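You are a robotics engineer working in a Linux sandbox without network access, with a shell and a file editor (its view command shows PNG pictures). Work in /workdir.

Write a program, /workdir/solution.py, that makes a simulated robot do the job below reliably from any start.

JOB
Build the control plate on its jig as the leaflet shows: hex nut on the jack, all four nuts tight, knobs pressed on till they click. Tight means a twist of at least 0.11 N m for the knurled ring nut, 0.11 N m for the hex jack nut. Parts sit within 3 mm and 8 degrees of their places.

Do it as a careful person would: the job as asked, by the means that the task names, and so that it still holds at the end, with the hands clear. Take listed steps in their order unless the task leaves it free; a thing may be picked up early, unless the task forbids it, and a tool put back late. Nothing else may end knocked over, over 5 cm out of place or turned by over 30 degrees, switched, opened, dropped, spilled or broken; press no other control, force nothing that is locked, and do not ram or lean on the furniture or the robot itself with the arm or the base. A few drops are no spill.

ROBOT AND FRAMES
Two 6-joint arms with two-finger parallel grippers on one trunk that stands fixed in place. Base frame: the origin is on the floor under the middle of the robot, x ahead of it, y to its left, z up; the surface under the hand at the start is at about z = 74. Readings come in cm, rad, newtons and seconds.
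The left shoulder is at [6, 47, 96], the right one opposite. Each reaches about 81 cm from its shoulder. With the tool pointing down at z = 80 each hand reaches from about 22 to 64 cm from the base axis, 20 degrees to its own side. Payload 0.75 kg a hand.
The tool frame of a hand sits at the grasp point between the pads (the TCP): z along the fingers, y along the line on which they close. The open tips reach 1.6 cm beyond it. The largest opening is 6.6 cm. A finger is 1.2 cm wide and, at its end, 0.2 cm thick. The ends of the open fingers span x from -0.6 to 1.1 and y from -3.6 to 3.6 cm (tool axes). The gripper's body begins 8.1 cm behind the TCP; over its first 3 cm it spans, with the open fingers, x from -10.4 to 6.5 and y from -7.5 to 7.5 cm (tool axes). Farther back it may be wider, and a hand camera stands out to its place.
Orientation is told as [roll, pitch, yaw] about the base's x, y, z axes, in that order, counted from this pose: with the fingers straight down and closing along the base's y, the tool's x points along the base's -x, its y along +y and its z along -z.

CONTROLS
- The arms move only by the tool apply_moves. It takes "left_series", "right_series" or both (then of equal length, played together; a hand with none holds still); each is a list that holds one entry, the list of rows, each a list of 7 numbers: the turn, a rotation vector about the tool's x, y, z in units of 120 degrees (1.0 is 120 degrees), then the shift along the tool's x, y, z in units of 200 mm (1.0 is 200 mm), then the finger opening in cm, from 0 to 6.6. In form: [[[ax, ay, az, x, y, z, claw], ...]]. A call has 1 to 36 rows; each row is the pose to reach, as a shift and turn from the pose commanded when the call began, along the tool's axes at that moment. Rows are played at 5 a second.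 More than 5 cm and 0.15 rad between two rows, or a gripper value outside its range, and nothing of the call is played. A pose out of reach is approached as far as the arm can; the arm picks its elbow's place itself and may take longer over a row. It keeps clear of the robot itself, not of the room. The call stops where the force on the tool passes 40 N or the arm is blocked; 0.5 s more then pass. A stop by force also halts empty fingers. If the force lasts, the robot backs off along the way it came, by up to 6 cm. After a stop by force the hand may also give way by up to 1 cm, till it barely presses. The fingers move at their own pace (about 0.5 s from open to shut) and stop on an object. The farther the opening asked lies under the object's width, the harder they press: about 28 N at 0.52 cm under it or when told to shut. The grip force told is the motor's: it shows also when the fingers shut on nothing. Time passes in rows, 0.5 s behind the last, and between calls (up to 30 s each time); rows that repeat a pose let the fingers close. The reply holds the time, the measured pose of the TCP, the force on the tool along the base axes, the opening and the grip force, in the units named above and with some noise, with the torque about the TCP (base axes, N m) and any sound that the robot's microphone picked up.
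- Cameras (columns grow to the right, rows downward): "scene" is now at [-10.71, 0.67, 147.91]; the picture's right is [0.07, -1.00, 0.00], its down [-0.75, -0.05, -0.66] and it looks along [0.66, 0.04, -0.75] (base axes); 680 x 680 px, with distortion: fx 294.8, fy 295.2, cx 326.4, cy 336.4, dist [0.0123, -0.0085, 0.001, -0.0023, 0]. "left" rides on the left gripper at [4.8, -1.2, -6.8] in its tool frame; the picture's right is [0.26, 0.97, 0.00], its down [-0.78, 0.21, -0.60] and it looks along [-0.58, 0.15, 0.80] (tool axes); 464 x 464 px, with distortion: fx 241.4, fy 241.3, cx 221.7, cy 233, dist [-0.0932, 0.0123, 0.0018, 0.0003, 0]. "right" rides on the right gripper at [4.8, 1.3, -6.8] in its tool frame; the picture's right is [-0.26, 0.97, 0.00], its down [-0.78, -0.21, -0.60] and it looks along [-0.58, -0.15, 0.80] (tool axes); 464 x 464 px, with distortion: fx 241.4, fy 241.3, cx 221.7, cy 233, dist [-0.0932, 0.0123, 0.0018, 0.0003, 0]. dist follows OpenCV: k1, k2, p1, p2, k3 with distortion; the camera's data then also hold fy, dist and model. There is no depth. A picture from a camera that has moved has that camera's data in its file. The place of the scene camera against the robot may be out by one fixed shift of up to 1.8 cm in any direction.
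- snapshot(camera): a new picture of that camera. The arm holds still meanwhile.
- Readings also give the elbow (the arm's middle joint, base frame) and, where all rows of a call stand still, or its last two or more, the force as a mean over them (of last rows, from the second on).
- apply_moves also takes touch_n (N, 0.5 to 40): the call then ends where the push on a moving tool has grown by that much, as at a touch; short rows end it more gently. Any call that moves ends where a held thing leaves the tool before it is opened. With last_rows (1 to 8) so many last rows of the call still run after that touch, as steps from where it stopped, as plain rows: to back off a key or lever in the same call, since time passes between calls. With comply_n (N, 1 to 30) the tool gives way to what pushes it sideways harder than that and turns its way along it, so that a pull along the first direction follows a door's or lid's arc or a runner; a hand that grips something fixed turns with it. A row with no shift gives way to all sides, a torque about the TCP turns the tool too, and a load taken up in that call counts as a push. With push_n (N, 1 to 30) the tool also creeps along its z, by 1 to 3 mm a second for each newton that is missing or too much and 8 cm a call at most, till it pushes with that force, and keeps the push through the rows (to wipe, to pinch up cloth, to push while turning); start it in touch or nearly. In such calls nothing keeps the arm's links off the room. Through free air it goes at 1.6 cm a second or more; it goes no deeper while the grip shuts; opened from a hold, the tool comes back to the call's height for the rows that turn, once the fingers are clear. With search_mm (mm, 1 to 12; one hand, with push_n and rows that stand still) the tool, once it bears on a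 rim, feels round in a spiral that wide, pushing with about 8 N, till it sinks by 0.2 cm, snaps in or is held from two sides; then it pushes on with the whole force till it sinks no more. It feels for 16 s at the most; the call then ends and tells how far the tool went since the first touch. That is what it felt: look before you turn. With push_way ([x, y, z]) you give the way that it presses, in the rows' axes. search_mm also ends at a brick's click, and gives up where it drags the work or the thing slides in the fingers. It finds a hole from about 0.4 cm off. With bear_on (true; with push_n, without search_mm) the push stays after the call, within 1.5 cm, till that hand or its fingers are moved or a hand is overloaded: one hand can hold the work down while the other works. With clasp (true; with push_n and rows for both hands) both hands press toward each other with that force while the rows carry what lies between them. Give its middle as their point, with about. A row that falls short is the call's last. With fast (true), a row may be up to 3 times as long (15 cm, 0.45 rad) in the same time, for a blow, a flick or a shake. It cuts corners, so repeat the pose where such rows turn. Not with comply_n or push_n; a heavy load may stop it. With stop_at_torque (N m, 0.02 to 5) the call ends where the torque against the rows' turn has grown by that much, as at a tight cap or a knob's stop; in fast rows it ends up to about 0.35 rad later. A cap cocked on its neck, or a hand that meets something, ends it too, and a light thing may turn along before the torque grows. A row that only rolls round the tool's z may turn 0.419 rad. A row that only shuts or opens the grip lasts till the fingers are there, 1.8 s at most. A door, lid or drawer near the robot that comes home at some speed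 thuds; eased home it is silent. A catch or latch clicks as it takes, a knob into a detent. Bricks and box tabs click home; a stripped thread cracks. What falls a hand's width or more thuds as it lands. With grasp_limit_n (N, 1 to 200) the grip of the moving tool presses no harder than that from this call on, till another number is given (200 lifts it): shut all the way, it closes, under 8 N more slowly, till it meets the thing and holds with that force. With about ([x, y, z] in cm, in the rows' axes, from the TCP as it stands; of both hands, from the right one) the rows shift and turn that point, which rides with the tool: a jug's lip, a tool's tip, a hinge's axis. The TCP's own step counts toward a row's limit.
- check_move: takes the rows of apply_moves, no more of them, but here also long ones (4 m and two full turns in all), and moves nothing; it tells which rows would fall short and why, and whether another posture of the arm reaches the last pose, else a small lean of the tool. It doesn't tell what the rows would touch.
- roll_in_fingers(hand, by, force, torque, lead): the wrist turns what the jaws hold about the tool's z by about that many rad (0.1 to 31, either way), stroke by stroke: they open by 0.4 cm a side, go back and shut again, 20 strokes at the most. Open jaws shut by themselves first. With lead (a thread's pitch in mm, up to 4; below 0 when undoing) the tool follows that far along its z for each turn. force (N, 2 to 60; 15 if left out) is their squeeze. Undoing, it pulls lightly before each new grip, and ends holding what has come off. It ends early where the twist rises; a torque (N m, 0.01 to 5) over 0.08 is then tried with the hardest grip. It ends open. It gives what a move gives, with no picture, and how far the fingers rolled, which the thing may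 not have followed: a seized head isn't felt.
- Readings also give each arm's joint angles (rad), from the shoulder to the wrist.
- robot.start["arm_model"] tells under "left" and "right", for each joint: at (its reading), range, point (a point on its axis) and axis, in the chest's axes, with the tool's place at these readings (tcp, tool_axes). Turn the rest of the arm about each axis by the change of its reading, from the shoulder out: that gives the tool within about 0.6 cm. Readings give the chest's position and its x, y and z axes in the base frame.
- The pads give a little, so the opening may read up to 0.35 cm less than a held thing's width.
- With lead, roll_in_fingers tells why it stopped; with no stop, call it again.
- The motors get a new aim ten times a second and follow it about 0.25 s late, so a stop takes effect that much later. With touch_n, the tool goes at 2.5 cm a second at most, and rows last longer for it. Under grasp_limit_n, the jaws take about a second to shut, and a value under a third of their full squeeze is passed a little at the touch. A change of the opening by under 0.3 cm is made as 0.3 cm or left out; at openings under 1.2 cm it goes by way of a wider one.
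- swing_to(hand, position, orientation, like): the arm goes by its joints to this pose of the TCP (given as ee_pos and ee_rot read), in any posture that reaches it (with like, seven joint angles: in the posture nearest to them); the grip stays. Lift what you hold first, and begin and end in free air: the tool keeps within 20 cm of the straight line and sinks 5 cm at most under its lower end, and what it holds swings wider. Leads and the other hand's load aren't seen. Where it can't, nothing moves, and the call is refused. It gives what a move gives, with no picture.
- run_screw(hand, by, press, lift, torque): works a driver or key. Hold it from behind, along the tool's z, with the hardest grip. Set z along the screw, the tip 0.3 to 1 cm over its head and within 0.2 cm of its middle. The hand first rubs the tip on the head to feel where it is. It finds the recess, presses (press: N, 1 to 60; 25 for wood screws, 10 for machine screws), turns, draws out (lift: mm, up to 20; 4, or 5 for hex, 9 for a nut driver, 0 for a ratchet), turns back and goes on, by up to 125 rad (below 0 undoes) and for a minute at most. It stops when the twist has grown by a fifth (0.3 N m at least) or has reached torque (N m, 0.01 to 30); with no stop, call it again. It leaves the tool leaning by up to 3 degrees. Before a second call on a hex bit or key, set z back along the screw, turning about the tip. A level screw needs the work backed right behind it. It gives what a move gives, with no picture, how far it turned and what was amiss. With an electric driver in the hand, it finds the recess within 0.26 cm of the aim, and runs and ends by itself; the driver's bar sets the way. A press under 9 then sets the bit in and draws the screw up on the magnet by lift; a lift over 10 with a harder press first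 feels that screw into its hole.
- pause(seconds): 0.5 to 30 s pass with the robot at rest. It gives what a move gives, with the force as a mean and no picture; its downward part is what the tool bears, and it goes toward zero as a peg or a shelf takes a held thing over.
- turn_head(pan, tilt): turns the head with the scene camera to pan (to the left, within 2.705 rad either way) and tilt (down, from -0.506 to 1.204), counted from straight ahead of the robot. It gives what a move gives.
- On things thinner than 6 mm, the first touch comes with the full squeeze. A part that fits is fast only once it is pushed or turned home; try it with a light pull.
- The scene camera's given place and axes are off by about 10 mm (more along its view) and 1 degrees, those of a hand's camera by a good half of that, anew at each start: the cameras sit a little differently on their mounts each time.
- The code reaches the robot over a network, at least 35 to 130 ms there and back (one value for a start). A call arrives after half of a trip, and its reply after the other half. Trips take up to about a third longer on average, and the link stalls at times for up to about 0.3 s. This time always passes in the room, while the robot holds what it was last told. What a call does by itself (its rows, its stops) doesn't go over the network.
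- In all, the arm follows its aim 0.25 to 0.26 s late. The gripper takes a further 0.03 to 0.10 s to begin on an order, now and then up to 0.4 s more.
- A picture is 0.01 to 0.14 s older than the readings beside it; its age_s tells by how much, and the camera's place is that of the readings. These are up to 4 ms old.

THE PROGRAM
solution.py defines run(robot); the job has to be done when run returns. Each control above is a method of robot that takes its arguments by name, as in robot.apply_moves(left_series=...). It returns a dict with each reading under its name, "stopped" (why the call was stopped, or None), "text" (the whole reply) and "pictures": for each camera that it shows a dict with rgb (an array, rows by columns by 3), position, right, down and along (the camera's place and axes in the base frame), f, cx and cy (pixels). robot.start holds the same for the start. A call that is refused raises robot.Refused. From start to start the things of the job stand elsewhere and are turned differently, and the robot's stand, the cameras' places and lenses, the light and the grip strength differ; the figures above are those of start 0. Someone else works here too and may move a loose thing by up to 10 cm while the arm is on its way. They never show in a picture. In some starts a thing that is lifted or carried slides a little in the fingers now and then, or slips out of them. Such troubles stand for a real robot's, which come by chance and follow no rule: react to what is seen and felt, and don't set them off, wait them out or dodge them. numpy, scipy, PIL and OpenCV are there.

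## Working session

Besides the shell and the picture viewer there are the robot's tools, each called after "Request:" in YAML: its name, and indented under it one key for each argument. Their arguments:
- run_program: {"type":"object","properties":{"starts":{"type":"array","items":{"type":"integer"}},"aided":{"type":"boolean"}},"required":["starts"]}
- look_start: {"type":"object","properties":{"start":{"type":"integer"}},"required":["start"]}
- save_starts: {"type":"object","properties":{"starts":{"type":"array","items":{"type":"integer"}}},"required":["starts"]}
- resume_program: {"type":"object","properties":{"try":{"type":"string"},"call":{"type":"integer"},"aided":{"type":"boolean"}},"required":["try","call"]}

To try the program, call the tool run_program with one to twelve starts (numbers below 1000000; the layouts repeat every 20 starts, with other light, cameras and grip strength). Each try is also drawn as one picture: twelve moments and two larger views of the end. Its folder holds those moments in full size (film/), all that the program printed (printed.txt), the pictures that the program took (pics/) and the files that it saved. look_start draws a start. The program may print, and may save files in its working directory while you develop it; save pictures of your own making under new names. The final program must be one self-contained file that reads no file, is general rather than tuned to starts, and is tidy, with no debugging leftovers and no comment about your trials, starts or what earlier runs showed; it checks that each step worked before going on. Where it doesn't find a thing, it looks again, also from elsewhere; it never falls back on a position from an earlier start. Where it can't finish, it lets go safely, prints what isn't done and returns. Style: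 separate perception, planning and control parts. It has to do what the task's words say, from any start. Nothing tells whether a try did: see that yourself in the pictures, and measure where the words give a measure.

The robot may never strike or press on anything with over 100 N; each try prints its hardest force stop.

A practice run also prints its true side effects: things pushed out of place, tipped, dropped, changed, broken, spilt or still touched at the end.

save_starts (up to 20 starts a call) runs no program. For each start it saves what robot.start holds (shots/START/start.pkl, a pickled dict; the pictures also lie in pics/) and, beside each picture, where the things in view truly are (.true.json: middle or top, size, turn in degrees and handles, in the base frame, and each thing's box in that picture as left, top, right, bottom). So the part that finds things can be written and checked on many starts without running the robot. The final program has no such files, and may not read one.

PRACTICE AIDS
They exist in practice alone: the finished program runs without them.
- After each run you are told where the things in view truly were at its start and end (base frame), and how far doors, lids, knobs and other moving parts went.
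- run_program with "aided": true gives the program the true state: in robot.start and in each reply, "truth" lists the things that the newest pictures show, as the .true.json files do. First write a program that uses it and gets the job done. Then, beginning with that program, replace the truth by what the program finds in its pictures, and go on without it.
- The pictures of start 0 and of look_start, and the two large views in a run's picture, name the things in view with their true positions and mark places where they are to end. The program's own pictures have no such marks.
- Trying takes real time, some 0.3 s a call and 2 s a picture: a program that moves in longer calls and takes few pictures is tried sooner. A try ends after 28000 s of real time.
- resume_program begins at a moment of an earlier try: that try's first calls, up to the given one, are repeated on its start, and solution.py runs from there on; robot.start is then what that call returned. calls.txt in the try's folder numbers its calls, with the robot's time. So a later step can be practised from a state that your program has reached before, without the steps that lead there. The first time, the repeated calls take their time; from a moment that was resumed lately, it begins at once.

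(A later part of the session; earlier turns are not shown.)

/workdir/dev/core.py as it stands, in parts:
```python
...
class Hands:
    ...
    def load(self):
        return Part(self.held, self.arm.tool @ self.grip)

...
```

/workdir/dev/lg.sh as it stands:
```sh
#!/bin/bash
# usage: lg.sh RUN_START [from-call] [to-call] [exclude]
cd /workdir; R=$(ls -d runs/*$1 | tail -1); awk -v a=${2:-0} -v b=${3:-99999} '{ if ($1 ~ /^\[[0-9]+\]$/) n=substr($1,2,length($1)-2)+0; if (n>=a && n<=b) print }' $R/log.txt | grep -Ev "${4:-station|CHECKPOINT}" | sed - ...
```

View /workdir/v/m.png

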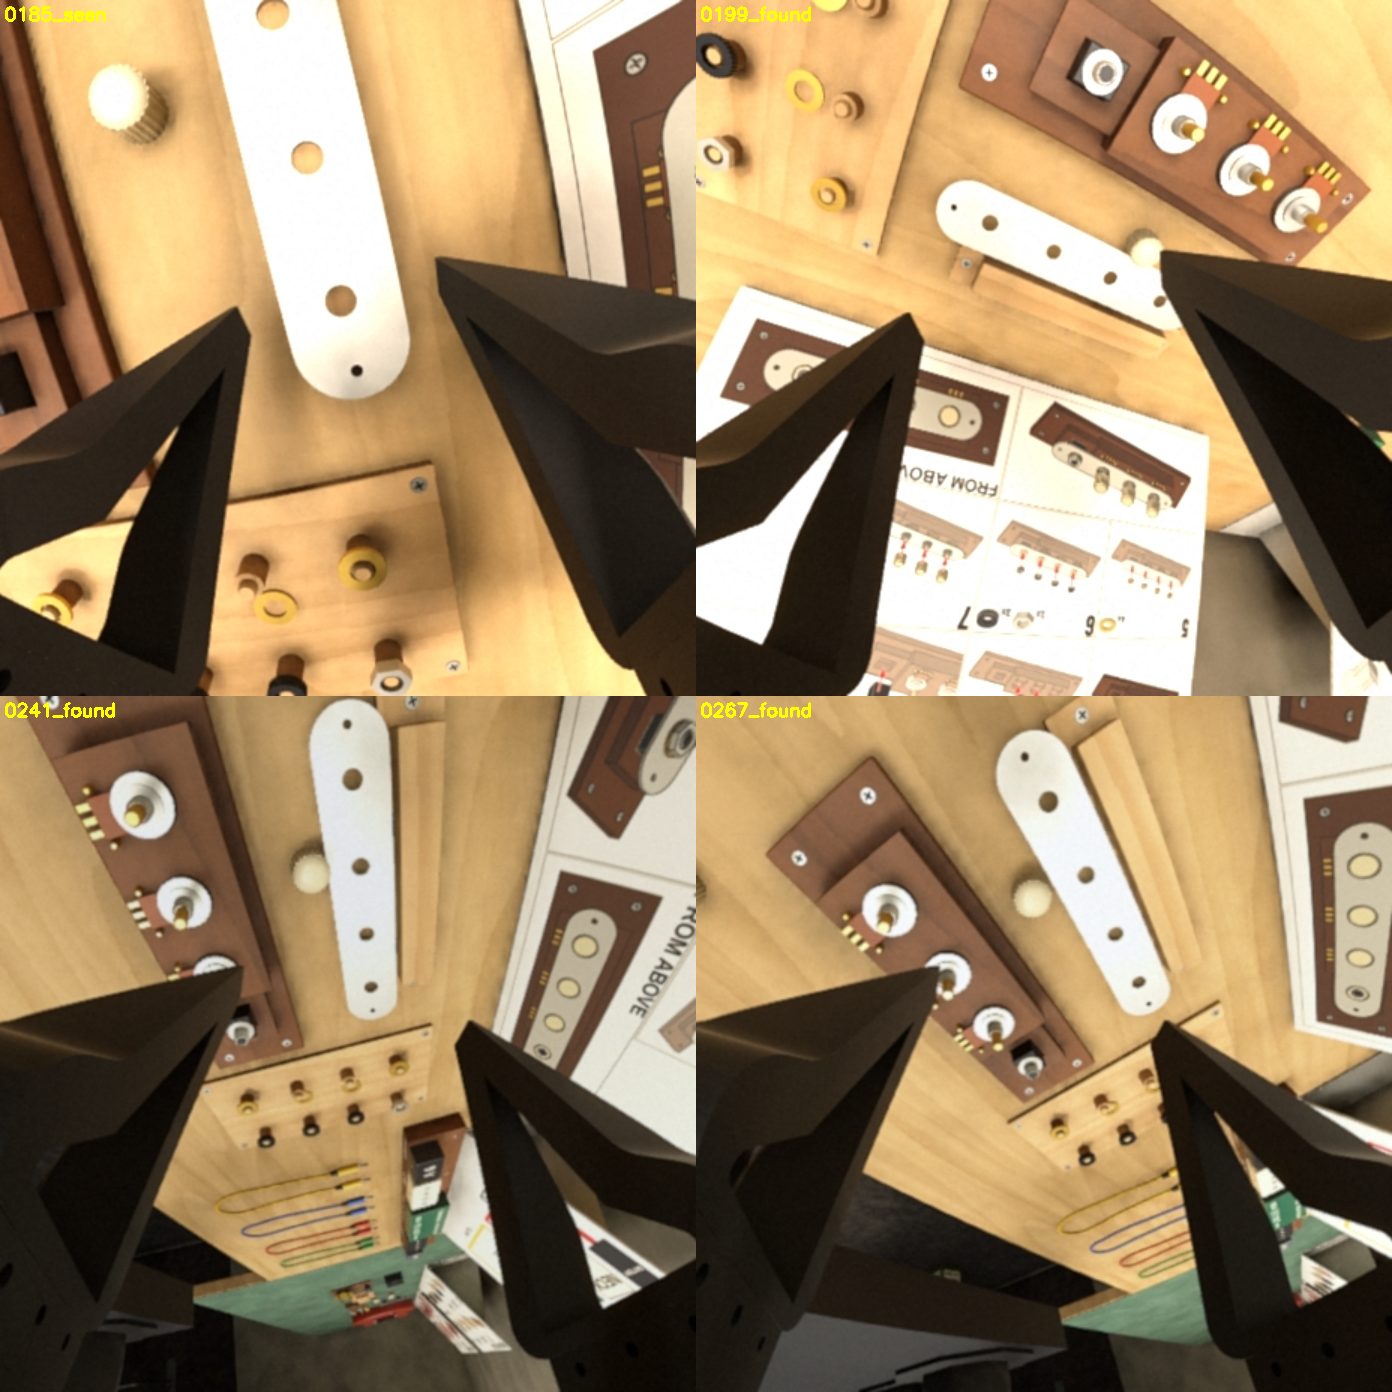

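```bash
cd /workdir; cat src/4_find.py
```

```text
# ============================================================ perception: finding the station and the parts

def colour_cues(rgb):
    """Logarithms of brightness, redness and blueness."""
    r, g, b = np.moveaxis(np.log(rgb + 6), -1, 0)
    return np.stack([(r + g + b) / 3, r - g, b - g], -1)


def best_oblong(values, cell, half_size, yaws):
    """Where on a grid an oblong holds the highest values against its rim: contrast, index and turn."""
    span = np.arange(-int(16 / cell), int(16 / cell) + 1) * cell
    grid, found = np.stack(np.broadcast_arrays(span[:, None], span, 0), -1), []
    for yaw in yaws:
        outside = (abs(grid @ turn(UP * yaw))[..., :2] - half_size).max(-1)
        inside, rim = outside < 0, (outside > 0.8) & (outside < 3)
        scores = cv2.filter2D(values, -1, (inside / inside.sum() - 2 * rim / rim.sum()).astype(np.float32))
        found.append((scores.max(), np.unravel_index(scores.argmax(), scores.shape), yaw))
    return max(found)


def find_station(view):
    """Rough pose of the work frame from a picture whose camera is given in the base frame, or None."""
    x, y = np.arange(15, 85, 0.25), np.arange(-55, 55, 0.25)
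    points = np.stack(np.broadcast_arrays(x[:, None], y, BENCH_HEIGHT + 1.2), -1)
    pixels = view.pixels(points)
    light, red, blue = np.moveaxis(colour_cues(view.read(view.soft, pixels)), -1, 0)
    inside = ((pixels > 0) & (pixels < view.size)).all(-1)
    bench = inside & (red - blue > 0.3) & (light > np.percentile(light, 50))
    if bench.sum() < 2000:
        return None
    darker, redder = np.median(light[bench]) - light, red - np.median(red[bench])
    walnut = (np.clip(redder / 0.15, 0, 1) * np.clip(darker / 0.3, 0, 1) * inside).astype(np.float32)
    contrast, index, yaw = best_oblong(walnut, 0.25, (3.5, 11.5), deg(np.arange(-40, 41, 4)))
    if contrast < 0.35:
        return None
    found = upright(points[index] - UP * 1.2, yaw)
    return fit_shape([view], STATION, found, loose(0.7, 0.01, 0.001, 0.05), found[:3, 3], reaches=(3, 3) + FINE).T


# The colour cues of each material against the bench: lit, shaded and, if it shines, glinting.
TONES = {"wood": ((0, 0, 0), (-0.4, 0.01, -0.02)),
         "walnut": ((-0.55, 0.22, 0.12), (-1.2, 0.26, 0.05)),
         "steel": ((0.15, -0.17, 0.31), (-0.25, -0.09, 0.17)),
         "cream": ((0.33, -0.14, 0.22), (-0.25, -0.04, 0.07)),
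         "black": ((-0.9, -0.07, 0.16), (-1.3, 0.07, -0.05), (-0.55, -0.16, 0.3)),
         "orange": ((-0.37, 0.27, -0.05), (-0.9, 0.3, -0.15)),
         "brass": ((-0.18, 0.01, -0.25), (-0.5, 0.1, -0.45), (0.15, -0.07, -0.18), (0.35, -0.17, 0.03))}
TONE_NAMES = list(TONES)
CUE_SCALE = np.float32([0.3, 0.06, 0.08])


def paint(view, shape, T):
    """The corner pixel of a patch round a shape, and the index of the tone at each of its pixels, else -1."""
    pixels = view.pixels(carry(T, shape.corners))
    corner = np.clip(pixels.min(0) - 1, -40, view.size).astype(int)
    size = np.clip(pixels.max(0) + 2, corner + 1, view.size + 40).astype(int) - corner
    patch = np.full(size[::-1], -1, np.int8)
    eye = carry(inverse(T), view.eye)
    for solid in sorted(shape.solids, key=lambda s: -norm(s.middle - eye)):
        mask = fill(patch.shape, view.pixels(carry(T, solid.corners)) - corner)
        if len(shape.solids) == 1 and solid.rims:
            rims = [fill(patch.shape, view.pixels(carry(T, rim)) - corner) for rim, _ in solid.rims]
            mask &= np.sum(rims, axis=0) < 2
        patch[mask] = TONE_NAMES.index(solid.tone)
    return corner, patch


class Colours:
    """How badly each tone fits each pixel of a view, and how odd the pixel is where only known things stand."""

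    def __init__(self, view, bodies):
        self.view, cues = view, colour_cues(view.soft)
        self.size = cues.shape[:2]
        self.clear = ~self.covered(view.screens, 9)
        bench = self.clear & (cues[..., 1] - cues[..., 2] > 0.3) & (cues[..., 0] > np.percentile(cues[..., 0], 45))
        middle = np.median(cues[bench], axis=0) if bench.any() else cues.mean((0, 1))
        local = middle.astype(np.float32)
        for reach in ((0.7, 0.16, 0.1), (0.5, 0.06, 0.06)):
            weight = (self.clear & (abs(cues - local) < reach).all(-1)).astype(np.float32)[..., None]
            small = cv2.resize(np.dstack([cues * weight, weight]), None, fx=0.125, fy=0.125, interpolation=cv2.INTER_AREA)
            small = cv2.GaussianBlur(small, (0, 0), 2.5)
            local = cv2.resize(np.float32((small[..., :3] + 0.01 * middle) / (small[..., 3:] + 0.01)), self.size[::-1])
        cues = (cues - local) / CUE_SCALE
        self.misfit = np.array([np.log1p(np.min([((cues - np.float32(t) / CUE_SCALE) ** 2).sum(-1) for t in tones], 0))
                                for tones in TONES.values()])
        self.clear[[0, -1]] = self.clear[:, [0, -1]] = False
        self.misfit *= self.clear
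        self.odd = self.misfit[0].copy()
        self.expect([*bodies, (SCREW_HEADS, np.eye(4))])

    def covered(self, bodies, width, tone=None):
        mask = np.zeros(self.size, np.uint8)
        for shape, T in bodies:
            for solid in shape.solids:
                corners = carry(T, solid.corners)
                if tone in (None, solid.tone):
                    along = np.vstack([corners, carry(T, solid.points[::4])])
                    along = along[(along - self.view.eye) @ self.view.T[:3, 2] > 1]
                    if len(along) > 2:
                        mask |= fill(self.size, self.view.pixels(along))
        return cv2.dilate(mask, np.ones((width, width), np.uint8)) > 0

    def expect(self, bodies):
        """Count the colours of these bodies as nothing odd."""
        for tone in {solid.tone for shape, _ in bodies for solid in shape.solids} - {"wood"}:
            mask = self.covered(bodies, 5, tone)
            self.odd[mask] = np.minimum(self.odd[mask], np.maximum(self.misfit[TONE_NAMES.index(tone)][mask] - 0.7, 0))

    def spots(self, centre, reach, z):
        """Pixels of odd blobs of a small part's size round a place, the oddest first."""
        span = np.arange(-reach - 2, reach + 2, 0.2)
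        points = np.stack(np.broadcast_arrays(centre[0] + span[:, None], centre[1] + span, z), -1)
        pixels = self.view.pixels(points)
        odd = self.view.read(np.minimum(self.odd, 3), pixels)
        blob = cv2.GaussianBlur(odd, (0, 0), 2.5) - cv2.GaussianBlur(odd, (0, 0), 7)
        peaks = (blob == cv2.dilate(blob, np.ones((9, 9), np.uint8))) & (blob > 0.3)
        peaks &= ((pixels > 8) & (pixels < self.view.size - 8)).all(-1) & (norm(points - self.view.eye, axis=-1) < 46)
        peaks &= (norm(points[..., :2] - centre[:2], axis=-1) < reach) & on_bench(points)
        peaks &= cv2.GaussianBlur(odd, (0, 0), 10) < 1.35
        return pixels[peaks][np.argsort(-blob[peaks])][:24]

    def match(self, shape, T, radius):
        """The pose at the same height that explains most oddness: oddness explained, share explained, pose."""
        corner, patch = paint(self.view, shape, T)
        pivot = carry(T, shape.middle)
        scale = self.view.focal[0] / norm(pivot - self.view.eye)
        rim = int(0.35 * scale + 1.5)
        patch = np.pad(patch, rim, constant_values=-1)
        near = cv2.dilate((patch >= 0).astype(np.uint8), np.ones((2 * rim + 1,) * 2, np.uint8)) > 0
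        stride = max(1, int(0.17 * scale + 0.5))
        rows, columns = np.array(np.nonzero(near[::stride, ::stride])) * stride
        tones, rows, columns = patch[rows, columns], rows + corner[1] - rim, columns + corner[0] - rim
        if (tones >= 0).sum() < 6:
            return 0.0, 0.0, T
        grid = np.arange(-int(radius * scale / stride), int(radius * scale / stride) + 1) * stride
        shifts = np.stack(np.meshgrid(grid, grid), -1).reshape(-1, 2)
        index = np.clip(rows + shifts[:, 1:], 0, self.size[0] - 1) * self.size[1] \
            + np.clip(columns + shifts[:, :1], 0, self.size[1] - 1)
        inside = index[:, tones >= 0]
        gain = (self.odd.take(inside) - self.misfit.take(inside + tones[tones >= 0].astype(int) * self.odd.size)).sum(1)
        best = gain.argmax()
        odd = self.odd.take(index[best]).sum() + 0.2 * len(tones)
        moved = self.view.ground((self.view.pixels(pivot) + shifts[best])[None], pivot[2])[0]
        return gain[best] * (stride / scale) ** 2, gain[best] / odd, shifted(T, moved - pivot)

    def vouch(self, part, others):
        """Where a part would change the colour: the share of that area that has its colour, and the area."""
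        corner, patch = paint(self.view, *part.body)
        scale = self.view.focal[0] / norm(part.middle - self.view.eye)
        stride = max(1, int(np.sqrt((patch >= 0).sum() / 500)))
        pixels = np.argwhere(patch[::stride, ::stride] >= 0)[:, ::-1] * stride + corner
        pixels = pixels[((pixels >= 0) & (pixels < self.view.size)).all(1)]
        pixels = pixels[self.clear[pixels[:, 1], pixels[:, 0]]]
        if not len(pixels):
            return 0.0, 0.0
        ends = self.view.eye + 80 * self.view.rays(pixels)
        with_it, without = (first_tones(self.view.eye, ends, bodies) for bodies in (others + [part.body], others))
        columns, rows = pixels.T
        votes = (self.misfit[with_it, rows, columns] < self.misfit[without, rows, columns])[with_it != without]
        return votes.sum() / max(1, len(votes)), len(votes) * (stride / scale) ** 2


def first_tones(eye, ends, bodies):
    """The index of the tone that is met first on each way from the eye to an end."""
    nearest, tones = np.full(len(ends), np.inf), np.zeros(len(ends), int)
    for shape, T in bodies:
        back = inverse(T)
        for solid, entry in zip(shape.solids, shape.entries(carry(back, eye), carry(back, ends))):
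            tones[entry < nearest] = TONE_NAMES.index(solid.tone)
            nearest = np.minimum(nearest, entry)
    return tones


def on_bench(points):
    return (points[..., 0] > BENCH[0]) & (points[..., 0] < BENCH[1])


class Supports:
    """The level tops on which a loose part may rest."""

    def __init__(self, bodies):
        self.relief = Relief(bodies)
        heights, counts = np.unique(self.relief.grid.round(2), return_counts=True)
        self.levels = [float(z) for z in heights[counts * Relief.CELL ** 2 > 12]]

    def bears(self, point, z):
        return (abs(self.relief.at(point + level(circle(0.7, sides=8), 0)) - z) < 0.03).sum() >= 3

    def admits(self, shape, T):
        """Whether a shape has room in this pose."""
        points = carry(T, shape.middle + (np.vstack([shape.corners, shape.middle]) - shape.middle) * [0.65, 0.65, 1])
        return (points[:, 2] > self.relief.at(points) - 0.3).all()


def best_rests(colours, supports, pixel, kind):
    """The matches of the ways in which a part of a kind may rest at a pixel."""
    view, shape, matches = colours.view, kind.shape, []
    for z in supports.levels:
        point = view.ground(pixel[None], z + shape.middle[2])[0]
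        if not supports.bears(point, z):
            continue
        tries = [colours.match(shape, upright(point, yaw) @ pose(-shape.middle), 1.1)
                 for yaw in np.arange(0, kind.period or 0.1, deg(45))]
        tries.sort(key=lambda match: -match[0])
        for best in tries[:2]:
            if kind.period and best[1] > 0 and best[0] > 0.7 * tries[0][0]:
                pivot = carry(best[2], shape.middle)
                best = max([best] + [colours.match(shape, twist(np.r_[0, 0, 0, UP * yaw], pivot) @ best[2], 0.35)
                                     for yaw in deg([-15, 15])], key=lambda match: match[0])
            if supports.admits(shape, best[2]):
                matches.append(best)
        if kind is JACK:
            matches.append(colours.match(shape, tries[0][2] @ upright((0, 0, 0), np.pi / 2), 0.35))
    if kind in RINGS:
        point = view.ground(pixel[None], PEG_TOP)[0]
        peg = min(PEGS, key=lambda p: norm(p - point))
        if norm(peg - point) < 2.5:
            for rest, period in ((np.eye(4), kind.period), (LEANING, 2 * np.pi)):
                poses = [upright(peg, yaw) @ rest for yaw in np.arange(0, period or 0.1, deg(15))]
                poses = [T for T in poses if norm(view.ground(pixel[None], T[2, 3])[0] - T[:3, 3]) < 1.2]
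                matches += sorted((colours.match(shape, T, 0.2) for T in poses), key=lambda match: -match[0])[:1]
    return matches


def refit(view, part, spread, others=(), reaches=WIDE, swing=0.0, shift=0):
    """A part fitted to the edges in a view, sought up to shift pixels away and turned by up to swing."""
    shape = part.kind.shape
    start = swing_onto(view, shape, part.T, shift, others=others) if shift else None
    fit = fit_shape([view], shape, part.T, spread, part.middle, others, reaches, start)
    index = view.visible(shape, fit.T, others) if swing and part.kind.period else ()
    if len(index) > 6:
        def crispness(T):
            _, pixels, normals, weight = view.trace(shape, T, index)
            return view.crispness(pixels, normals) @ weight

        yaw = max(np.arange(-swing, swing + 0.01, 0.03), key=lambda yaw: crispness(fit.T @ upright((0, 0, 0), yaw)))
        if abs(yaw) > 0.025:
            start = fit.T @ upright((0, 0, 0), yaw)
            turned = part.T @ upright((0, 0, 0), yaw_of(inverse(part.T) @ start))
            fit = max(fit, fit_shape([view], shape, turned, spread, part.middle, others, start=start), key=lambda f: f.score)
    return Part(part.kind, fit.T, fit.score, norm(fit.T[:3, 3] - view.eye))


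def settled(relief, T):
    """The pose in which the plate rests on a relief when it is lowered from a pose."""
    x, y = np.linspace(-1.7, 1.7, 18), np.linspace(-8.6, 8.6, 60)
    points = carry(T, np.stack(np.broadcast_arrays(x[:, None], y, 0), -1).reshape(-1, 3))[:, :2]
    planes = ConvexHull(np.vstack([level(points, relief.at(points)), level(points, -1)])).equations
    planes = planes[planes[:, 2] > 0.3]
    heights = -(planes[:, :2] @ T[:2, 3] + planes[:, 3]) / planes[:, 2]
    return pose([*T[:2, 3], heights.min()], turn(np.cross(UP, planes[heights.argmin(), :3])) @ turn(UP * yaw_of(T)))


def find_plate(view, centre, reach, bodies):
    """The plate, in a list, if a view shows it loose round a place."""
    colours, relief, parts = Colours(view, bodies), Relief(bodies), []
    steel = np.clip(colours.odd - colours.misfit[TONE_NAMES.index("steel")], 0, 1)
    span = np.arange(-reach - 10, reach + 10, 0.3)
    for z in (0.4, 1.9, 4):
        points = np.stack(np.broadcast_arrays(centre[0] + span[:, None], centre[1] + span, z), -1)
        values = view.read(steel, view.pixels(points)) * on_bench(points + 2 * X_AXIS)
        contrast, index, yaw = best_oblong(values, 0.3, (1.7, 9.0), deg(np.arange(-90, 90, 4)))
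        if contrast > 0.25:
            part = Part(PLATE, upright(points[index], yaw))
            for _ in range(2):
                rest = settled(relief, part.T)
                rest[:3, 3] = view.ground(view.pixels(part.T[:3, 3])[None], rest[2, 3])[0]
                part = refit(view, Part(PLATE, rest), loose(0.4, 0.1, 0.03, 0.04), bodies, (6, 5) + WIDE, shift=10)
            note('plate', z, contrast, part.score, part.T[:3, 3], np.degrees(turn_vector(part.T[:3, :3])), settled(relief, part.T)[2, 3])
            parts.append(part)
    parts = [part for part in parts if part.score > 0.66 and on_bench(part.middle)]
    return sorted(parts, key=lambda part: -part.score)[:1]


def find_parts(view, kinds, centre, reach, bodies):
    """The loose parts of some kinds that a view shows round a place, beside the known bodies."""
    colours, supports, parts = Colours(view, bodies), Supports(bodies), []
    for pixel in colours.spots(centre, reach, 1.0):
        x, y = np.rint(pixel).astype(int)
        half = int(view.focal[0] / norm(view.ground(pixel[None], 1.0) - view.eye)) + 1
        if colours.odd[max(y - half, 0):y + half, max(x - half, 0):x + half].mean() < 0.35:
            continue
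        matches = [(gain, Part(kind, T)) for kind in kinds
                   for gain, share, T in best_rests(colours, supports, pixel, kind) if share > 0.1]
        matches.sort(key=lambda match: -match[0])
        fits = []
        for gain, part in matches[:4]:
            if gain >= 0.6 * matches[0][0]:
                tilt = 0.002 if tilt_of(part.T) < 0.01 else 0.08
                others = bodies + [other.body for other in parts]
                part = refit(view, part, loose(0.25, 0.01 + tilt, tilt, 0.2), others, (3, 2) + FINE, 0.42)
                gain, share, _ = colours.match(*part.body, 0)
                if gain > 0 and (part.T[2, 3] > 0.8 or supports.admits(*part.body)):
                    fits.append((gain * part.score ** 2, share, part))
        if fits:
            _, share, part = max(fits, key=lambda fit: fit[0])
            in_view = view.sees(carry(part.T, part.kind.shape.corners[::2]), margin=0.1).mean()
            least = 0.47 if part.kind is not KNOB else KNOB.outline if share > 0.37 else 0.53
            if part.score > least and (share + part.score) * in_view > 0.6:
                parts.append(part)
                colours.expect([part.body])
    return parts


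def odd_places(views, kind, centre, reach, bodies):
    """Points round a place where several views show a kind's colours that no known body explains, the best first."""
    span, heights = np.arange(-reach, reach + 0.01, 0.3), np.array([0.2, 0.55, 0.9, 1.3])
    grid = np.stack(np.broadcast_arrays(centre[0] + span[:, None], centre[1] + span, 0), -1).reshape(-1, 3)
    grid = grid[on_bench(grid)]
    points = (grid[:, None] + UP * (Relief(bodies).at(grid)[:, None] + heights)[..., None]).reshape(-1, 3)
    tone, values = TONE_NAMES.index(kind.shape.solids[0].tone), []
    for view in views:
        colours, blur = Colours(view, bodies), 0.35 * view.focal[0] / norm(centre - view.eye)
        evidence = cv2.GaussianBlur(np.clip(colours.odd - colours.misfit[tone], 0, 1), (0, 0), blur)
        values.append(view.read(evidence, view.pixels(points).reshape(len(grid), -1, 2)).ravel())
    likely = np.sort(values, axis=0)[-2] > 0.1
    points, values = points[likely], np.array(values)[:, likely]
    seen = np.array([view.sees(points, bodies, 0.3) for view in views])
    scores = np.exp((np.log(values + 0.02) * seen).sum(0) / np.maximum(seen.sum(0), 1)) * (seen.sum(0) > 1)
    places = []
    while len(places) < 3 and scores.max(initial=0) > 0.15:
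        places.append(points[scores.argmax()])
        note('odd', kind.name, places[-1], scores.max())
        scores[norm(points - places[-1], axis=1) < 2] = 0
    return places


@functools.cache
def attitudes(kind):
    """All the ways round in which a kind of part looks different, coarsely."""
    return [turn(UP * heading) @ turn(Y_AXIS * tilt) @ turn(UP * spin)
            for tilt in deg(np.arange(0, 91 if kind in RINGS else 181, 22.5))
            for heading in np.linspace(0, 2 * np.pi, 1 + int(14 * np.sin(tilt)), endpoint=False)
            for spin in np.arange(0, kind.period or 0.1, deg(30 if kind is HEX_NUT else 45))]


def find_fallen(views, kind, point, bodies):
    """The part that several views show at a point, whichever way up it lies, or None."""
    shape, core, palettes = kind.shape, kind.core, [Colours(view, bodies) for view in views]

    def placed(R):
        matches = [colours.match(shape, pose(point - R @ core, R), 0.8) for colours in palettes]
        sights = [unit(carry(T, core) - view.eye) for view, (_, _, T) in zip(views, matches)]
        across = [np.eye(3) - np.outer(sight, sight) for sight in sights]
        middle = np.linalg.solve(sum(across) + 0.05 * np.eye(3),
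                                 sum(A @ view.eye for A, view in zip(across, views)) + 0.05 * point)
        return sum(gain for gain, _, _ in matches), Part(kind, pose(middle - R @ core, R))

    def fitted(part, doubt, reaches):
        fit = fit_shape(views, shape, part.T, loose(doubt, doubt, 0.15, 0.15), carry(part.T, core), bodies, reaches)
        points = carry(fit.T, shape.points[::2])
        heights = np.min([points[:, 2]] + [other.distance(carry(inverse(T), points)) for other, T in bodies], axis=0)
        part = Part(kind, fit.T, fit.score * (heights > -0.15).mean())
        shares, areas = np.array([colours.vouch(part, bodies) for colours in palettes]).T
        return part.score + shares @ areas / max(areas.sum(), 1.0), part

    def best(count, rated):
        return [part for _, part in sorted(rated, key=lambda pair: -pair[0])[:count]]

    parts = best(40, map(placed, attitudes(kind)))
    parts = best(8, (fitted(part, 0.3, (8, 6, 5, 4, 3, 2)) for part in parts))
    rating, part = max((fitted(part, 0.15, WIDE) for part in parts), key=lambda pair: pair[0])
    note('fallen', kind.name, rating - part.score, part.score, part.middle, np.degrees(tilt_of(part.T)))
    for view in views: SHOW(view, [part], f'fallen{views.index(view)}')
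    if rating - part.score < 0.6 or part.score < kind.outline + 0.05:
        return None
    if kind in RINGS and part.T[2, 2] < 0:
        part.T = part.T @ twist(np.r_[0, 0, 0, X_AXIS * np.pi], core)
    part.fallen = True
    return part
```

```bash
cd /workdir; grep -n "TASK\|TROUBLE\|INSPECTED\|DOUBT" runs/045_start188/log.txt | cut -c1-100; grep "sight pot 2.100" runs/045_start188/log.txt | cut -c1-130; ls runs/045_start188/v*nut.pkl | tr '\n' ' '
```

```text
43:[79] TASK fetch pot 6.300 t 127.200 cpu 28 real 178
60:[112] TASK fetch pot 2.100 t 172.900 cpu 30 real 219
75:[138] TASK fetch pot -2.100 t 207.500 cpu 33 real 257
92:[162] TASK fetch jack -6.300 t 247.400 cpu 35 real 299
112:[198] TASK fetch plate 0 t 300.200 cpu 38 real 347
140:[233] TASK fetch washer 6.300 t 349.200 cpu 43 real 407
158:[263] TASK fetch washer 2.100 t 398.400 cpu 46 real 472
176:[289] TASK fetch washer -2.100 t 430.900 cpu 49 real 519
194:[319] TASK fetch washer -6.300 t 467.400 cpu 51 real 566
207:[332] TROUBLE the arm was stopped
210:[338] TASK fetch washer -6.300 t 489.700 cpu 53 real 588
228:[364] TASK fetch ring nut 6.300 t 518.700 cpu 55 real 634
245:[393] DOUBT washer 6.300
247:[397] INSPECTED washer 6.300 seated
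248:[397] TASK fasten ring nut 6.300 t 567.300 cpu 58 real 696
306:[521] TASK fetch hex nut -6.300 t 733.000 cpu 60 real 1016
323:[555] TASK fasten hex nut -6.300 t 775.100 cpu 62 real 1082
377:[658] TASK fetch ring nut 2.100 t 913.800 cpu 64 real 1431
394:[685] TASK fasten ring nut 2.100 t 945.300 cpu 65 real 1472
460:[846] TASK fetch ring nut -2.100 t 1166.700 cpu 67 real 1909
477:[875] TASK fasten ring nut -2.100 t 1203.700 cpu 69 real 1956
551:[1041] TASK fetch knob 6.300 t 1421.700 cpu 71 real 2487
567:[1070] TASK fasten knob 6.300 t 1462.400 cpu 73 real 2537
581:[1091] TASK fetch knob 2.100 t 1483.200 cpu 73 real 2593
600:[1119] TASK fasten knob 2.100 t 1516.800 cpu 75 real 2644
610:[1133] TASK fetch knob -2.100 t 1530.200 cpu 75 real 2675
629:[1167] TASK fasten knob -2.100 t 1573.200 cpu 77 real 2758
641:[1189] INSPECTED plate 0 seated
644:[1191] INSPECTED pot 6.300 seated
649:[1195] INSPECTED pot 2.100 hidden
652:[1199] INSPECTED pot -2.100 seated
[138] sight pot 2.100 seated 0.988 5.919 0.684 [0.011 2.077 1.81 ] 0.872 -0.305
[162] sight pot 2.100 seated 0.958 5.330 0.676 [-0.018  2.108  1.773] 1.417 0.462
[202] sight pot 2.100 seated 0.978 7.349 0.745 [0.015 2.078 1.797] 1.274 -0.255
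[233] sight pot 2.100 seated 0.858 1.191 0.766 [-0.025  2.091  1.826] 0.228 0.019
[289] sight pot 2.100 seated 0.899 1.933 0.713 [0.063 2.114 1.805] 2.094 -1.298
[1193] sight pot 2.100 missing 0.074 0.980 0.349 [0.214 2.083 1.875] 0.713 -0.415
[1195] sight pot 2.100 missing 0.204 1.258 0.306 [-0.009  2.094  1.792] 0.665 -0.703
runs/045_start188/v0423_nut.pkl runs/045_start188/v0450_nut.pkl runs/045_start188/v0475_nut.pkl runs/045_start188/v0499_nut.pkl runs/045_start188/v0513_nut.pkl runs/045_start188/v0576_nut.pkl runs/045_start188/v0598_nut.pkl runs/045_start188/v0627_nut.pkl runs/045_start188/v0640_nut.pkl runs/045_start188/v0648_nut.pkl runs/045_start188/v0712_nut.pkl runs/045_start188/v0736_nut.pkl runs/045_start188/v0777_nut.pkl runs/045_start188/v0814_nut.pkl runs/045_start188/v0838_nut.pkl runs/045_start188/v0916_nut.pkl runs/045_start188/v0938_nut.pkl runs/045_start188/v0968_nut.pkl runs/045_start188/v1008_nut.pkl runs/045_start188/v1021_nut.pkl runs/045_start188/v1033_nut.pkl 
```

```bash
cd /workdir; cat > dev/raw.py <<'E'
import pickle,cv2,numpy as np,glob,sys
R=sorted(glob.glob(f'/workdir/runs/*{sys.argv[1]}'))[-1]; cols=int(sys.argv[2]); sc=float(sys.argv[3]); ims=[]
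for n in sys.argv[4:]:
    p=sorted(glob.glob(f'{R}/v{int(n):04d}_*.pkl'))[0]
    d=pickle.load(open(p,'rb')); im=cv2.imdecode(d['png'],1)[:,:,::-1].copy(); im=cv2.resize(im,None,fx=sc,fy=sc)
    cv2.putText(im,p.split('/')[-1][1:-4],(4,20),0,.6,(0,255,255),2); ims.append(im)
while len(ims)%cols: ims.append(ims[0]*0)
cv2.imwrite('/workdir/v/m.png',np.vstack([np.hstack(ims[i:i+cols]) for i in range(0,len(ims),cols)]))
E
python3 dev/raw.py 045_start188 4 1 685 712 736 777 814 838 875 1193; W=170 bash dev/lg.sh 045_start188 685 846 "station|glide"
```

```text
[685] sight ring nut 2.100 seated 0.979 1.677 0.756 [0.005 2.11 3.898] 0.386 0.368
[685] TASK fasten ring nut 2.100 t 945.300 cpu 65 real 1472
[694] poised [3.917 3.917] 0.050
[695] regrip 0.042 1.560 [0.102 1.922 3.961]
[698] stroke [True, 0.07] 0.000 5.200 5.196 False [-0.17 -0.06 0.07] [0.139 2.079 3.911] [0.8 -1.3 2.9] 1.560 -0.011
[706] poised [3.783 3.763] 0.039
[707] regrip -0.033 1.560 [0.114 1.849 3.747]
[710] stroke [True, 0.07] 0.000 5.200 5.202 False [-0.11 -0.03 0.06] [0.203 1.995 3.689] [-0.7 -0.4 2.2] 1.560 -0.004
[712] nut 10.398 0.615 [0.005 2.065 3.764] 0.543 0.000
[717] poised [3.729 3.704] 0.036
[718] regrip 0.031 1.560 [0.027 1.915 3.753]
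[721] stroke [True, 0.07] 0.000 5.200 5.202 False [-0.2 -0.15 0.1 ] [0.173 2.049 3.613] [-6.6 8.4 -0.1] 1.560 -0.005
[730] poised [3.8 3.792] 0.113
[731] regrip -0.033 1.560 [0.059 1.789 3.767]
[734] stroke [True, 0.07] 0.000 5.200 5.203 False [0.1 0.02 0.03] [0.267 1.977 3.705] [-2.4 2.3 3.2] 1.560 -0.003
[736] nut 20.803 0.604 [0.018 2.083 3.631] 0.810 -0.002
[741] poised [3.485 3.492] 0.027
[742] regrip -0.020 1.560 [0.051 1.91 3.469]
[745] stroke [True, 0.07] 0.000 5.200 5.199 False [-0.16 -0.08 0.03] [0.105 2.039 3.459] [-13.5 14. 0.4] 1.560 -0.007
[757] poised [3.444 3.424] 0.092
[766] poised [3.475 3.482] 0.157
[771] poised [3.493 3.502] 0.133
[772] regrip 0.030 1.560 [0.055 1.849 3.53 ]
[775] stroke [True, 0.07] 0.000 5.200 5.203 False [0.05 0.11 0.02] [0.312 1.896 4.069] [-10.3 11.9 -2.9] 1.560 -0.003
[777] nut 31.205 0.548 [0.082 2.083 3.423] 1.230 -0.004
[789] poised [3.635 3.627] 0.154
[790] regrip 0.260 1.560 [0.157 1.796 3.897]
[793] stroke [True, 0.07] 0.000 5.200 5.203 False [0.15 0.15 0.03] [0.234 2.089 3.532] [10.1 -10.9 2.3] 1.560 -0.002
[803] poised [3.381 3.38 ] 0.044
[809] poised [3.599 3.605] 0.064
[810] regrip 0.009 1.560 [0.119 1.871 3.613]
[812] TEXT left stopped in row 7 (left hand): the torque grew by the amount asked; the commanded pose is now the measured one ["left joints allow a turn about the tool's 
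[812] stroke [True, 0.07] 0.000 5.200 4.649 True [-0.07 -0.13 -0.07] [0.164 1.987 4.167] [-10.9 13.3 -1.6] 1.560 -0.001
[814] nut 41.057 0.480 [0.131 2.023 3.526] 0.662 0.001
[825] poised [5.014 5.026] 0.605
[833] poised [3.638 3.615] 0.145
[834] regrip 0.021 1.560 [0.039 1.985 3.653]
[835] TEXT left stopped in row 3 (left hand): the torque grew by the amount asked; the commanded pose is now the measured one ["left joints allow a turn about the tool's 
[835] stroke [0.13] 0 0.700 0.191 True [0.06 0.13 -0.13] [0.051 1.907 3.633] [5. -6.8 2.6] 1.560 -0.001
[836] stroke [] 0 0.250 0.231 False [0.19 0.05 0.21] [0.009 1.874 3.603] [8.8 -11.6 3.8] 1.560 -0.022
[838] nut 41.479 0.693 [0.019 2.026 3.458] 0.430 0.000
[840] poised [3.637 3.62 ] 0.053
[841] regrip 0.010 1.560 [0.067 1.893 3.643]
[842] TEXT left stopped in row 4 (left hand): the torque grew by the amount asked; the commanded pose is now the measured one ["left joints allow a turn about the tool's 
[842] stroke [0.13] 0 0.700 0.364 True [0.04 0.09 -0.08] [0.001 1.761 3.623] [3.8 -4.6 3. ] 1.560 -0.001
[843] stroke [] 0 0.250 0.230 False [-0.1 -0.15 0.2 ] [-0.072 1.797 3.704] [-12.3 14.7 0.9] 1.560 -0.023
[846] TASK fetch ring nut -2.100 t 1166.700 cpu 67 real 1909
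[846] plan ring nut 0.133 right [-2.601 -21.485 1.6 ] 6.003 False True [0. -2.1 3.95]
```

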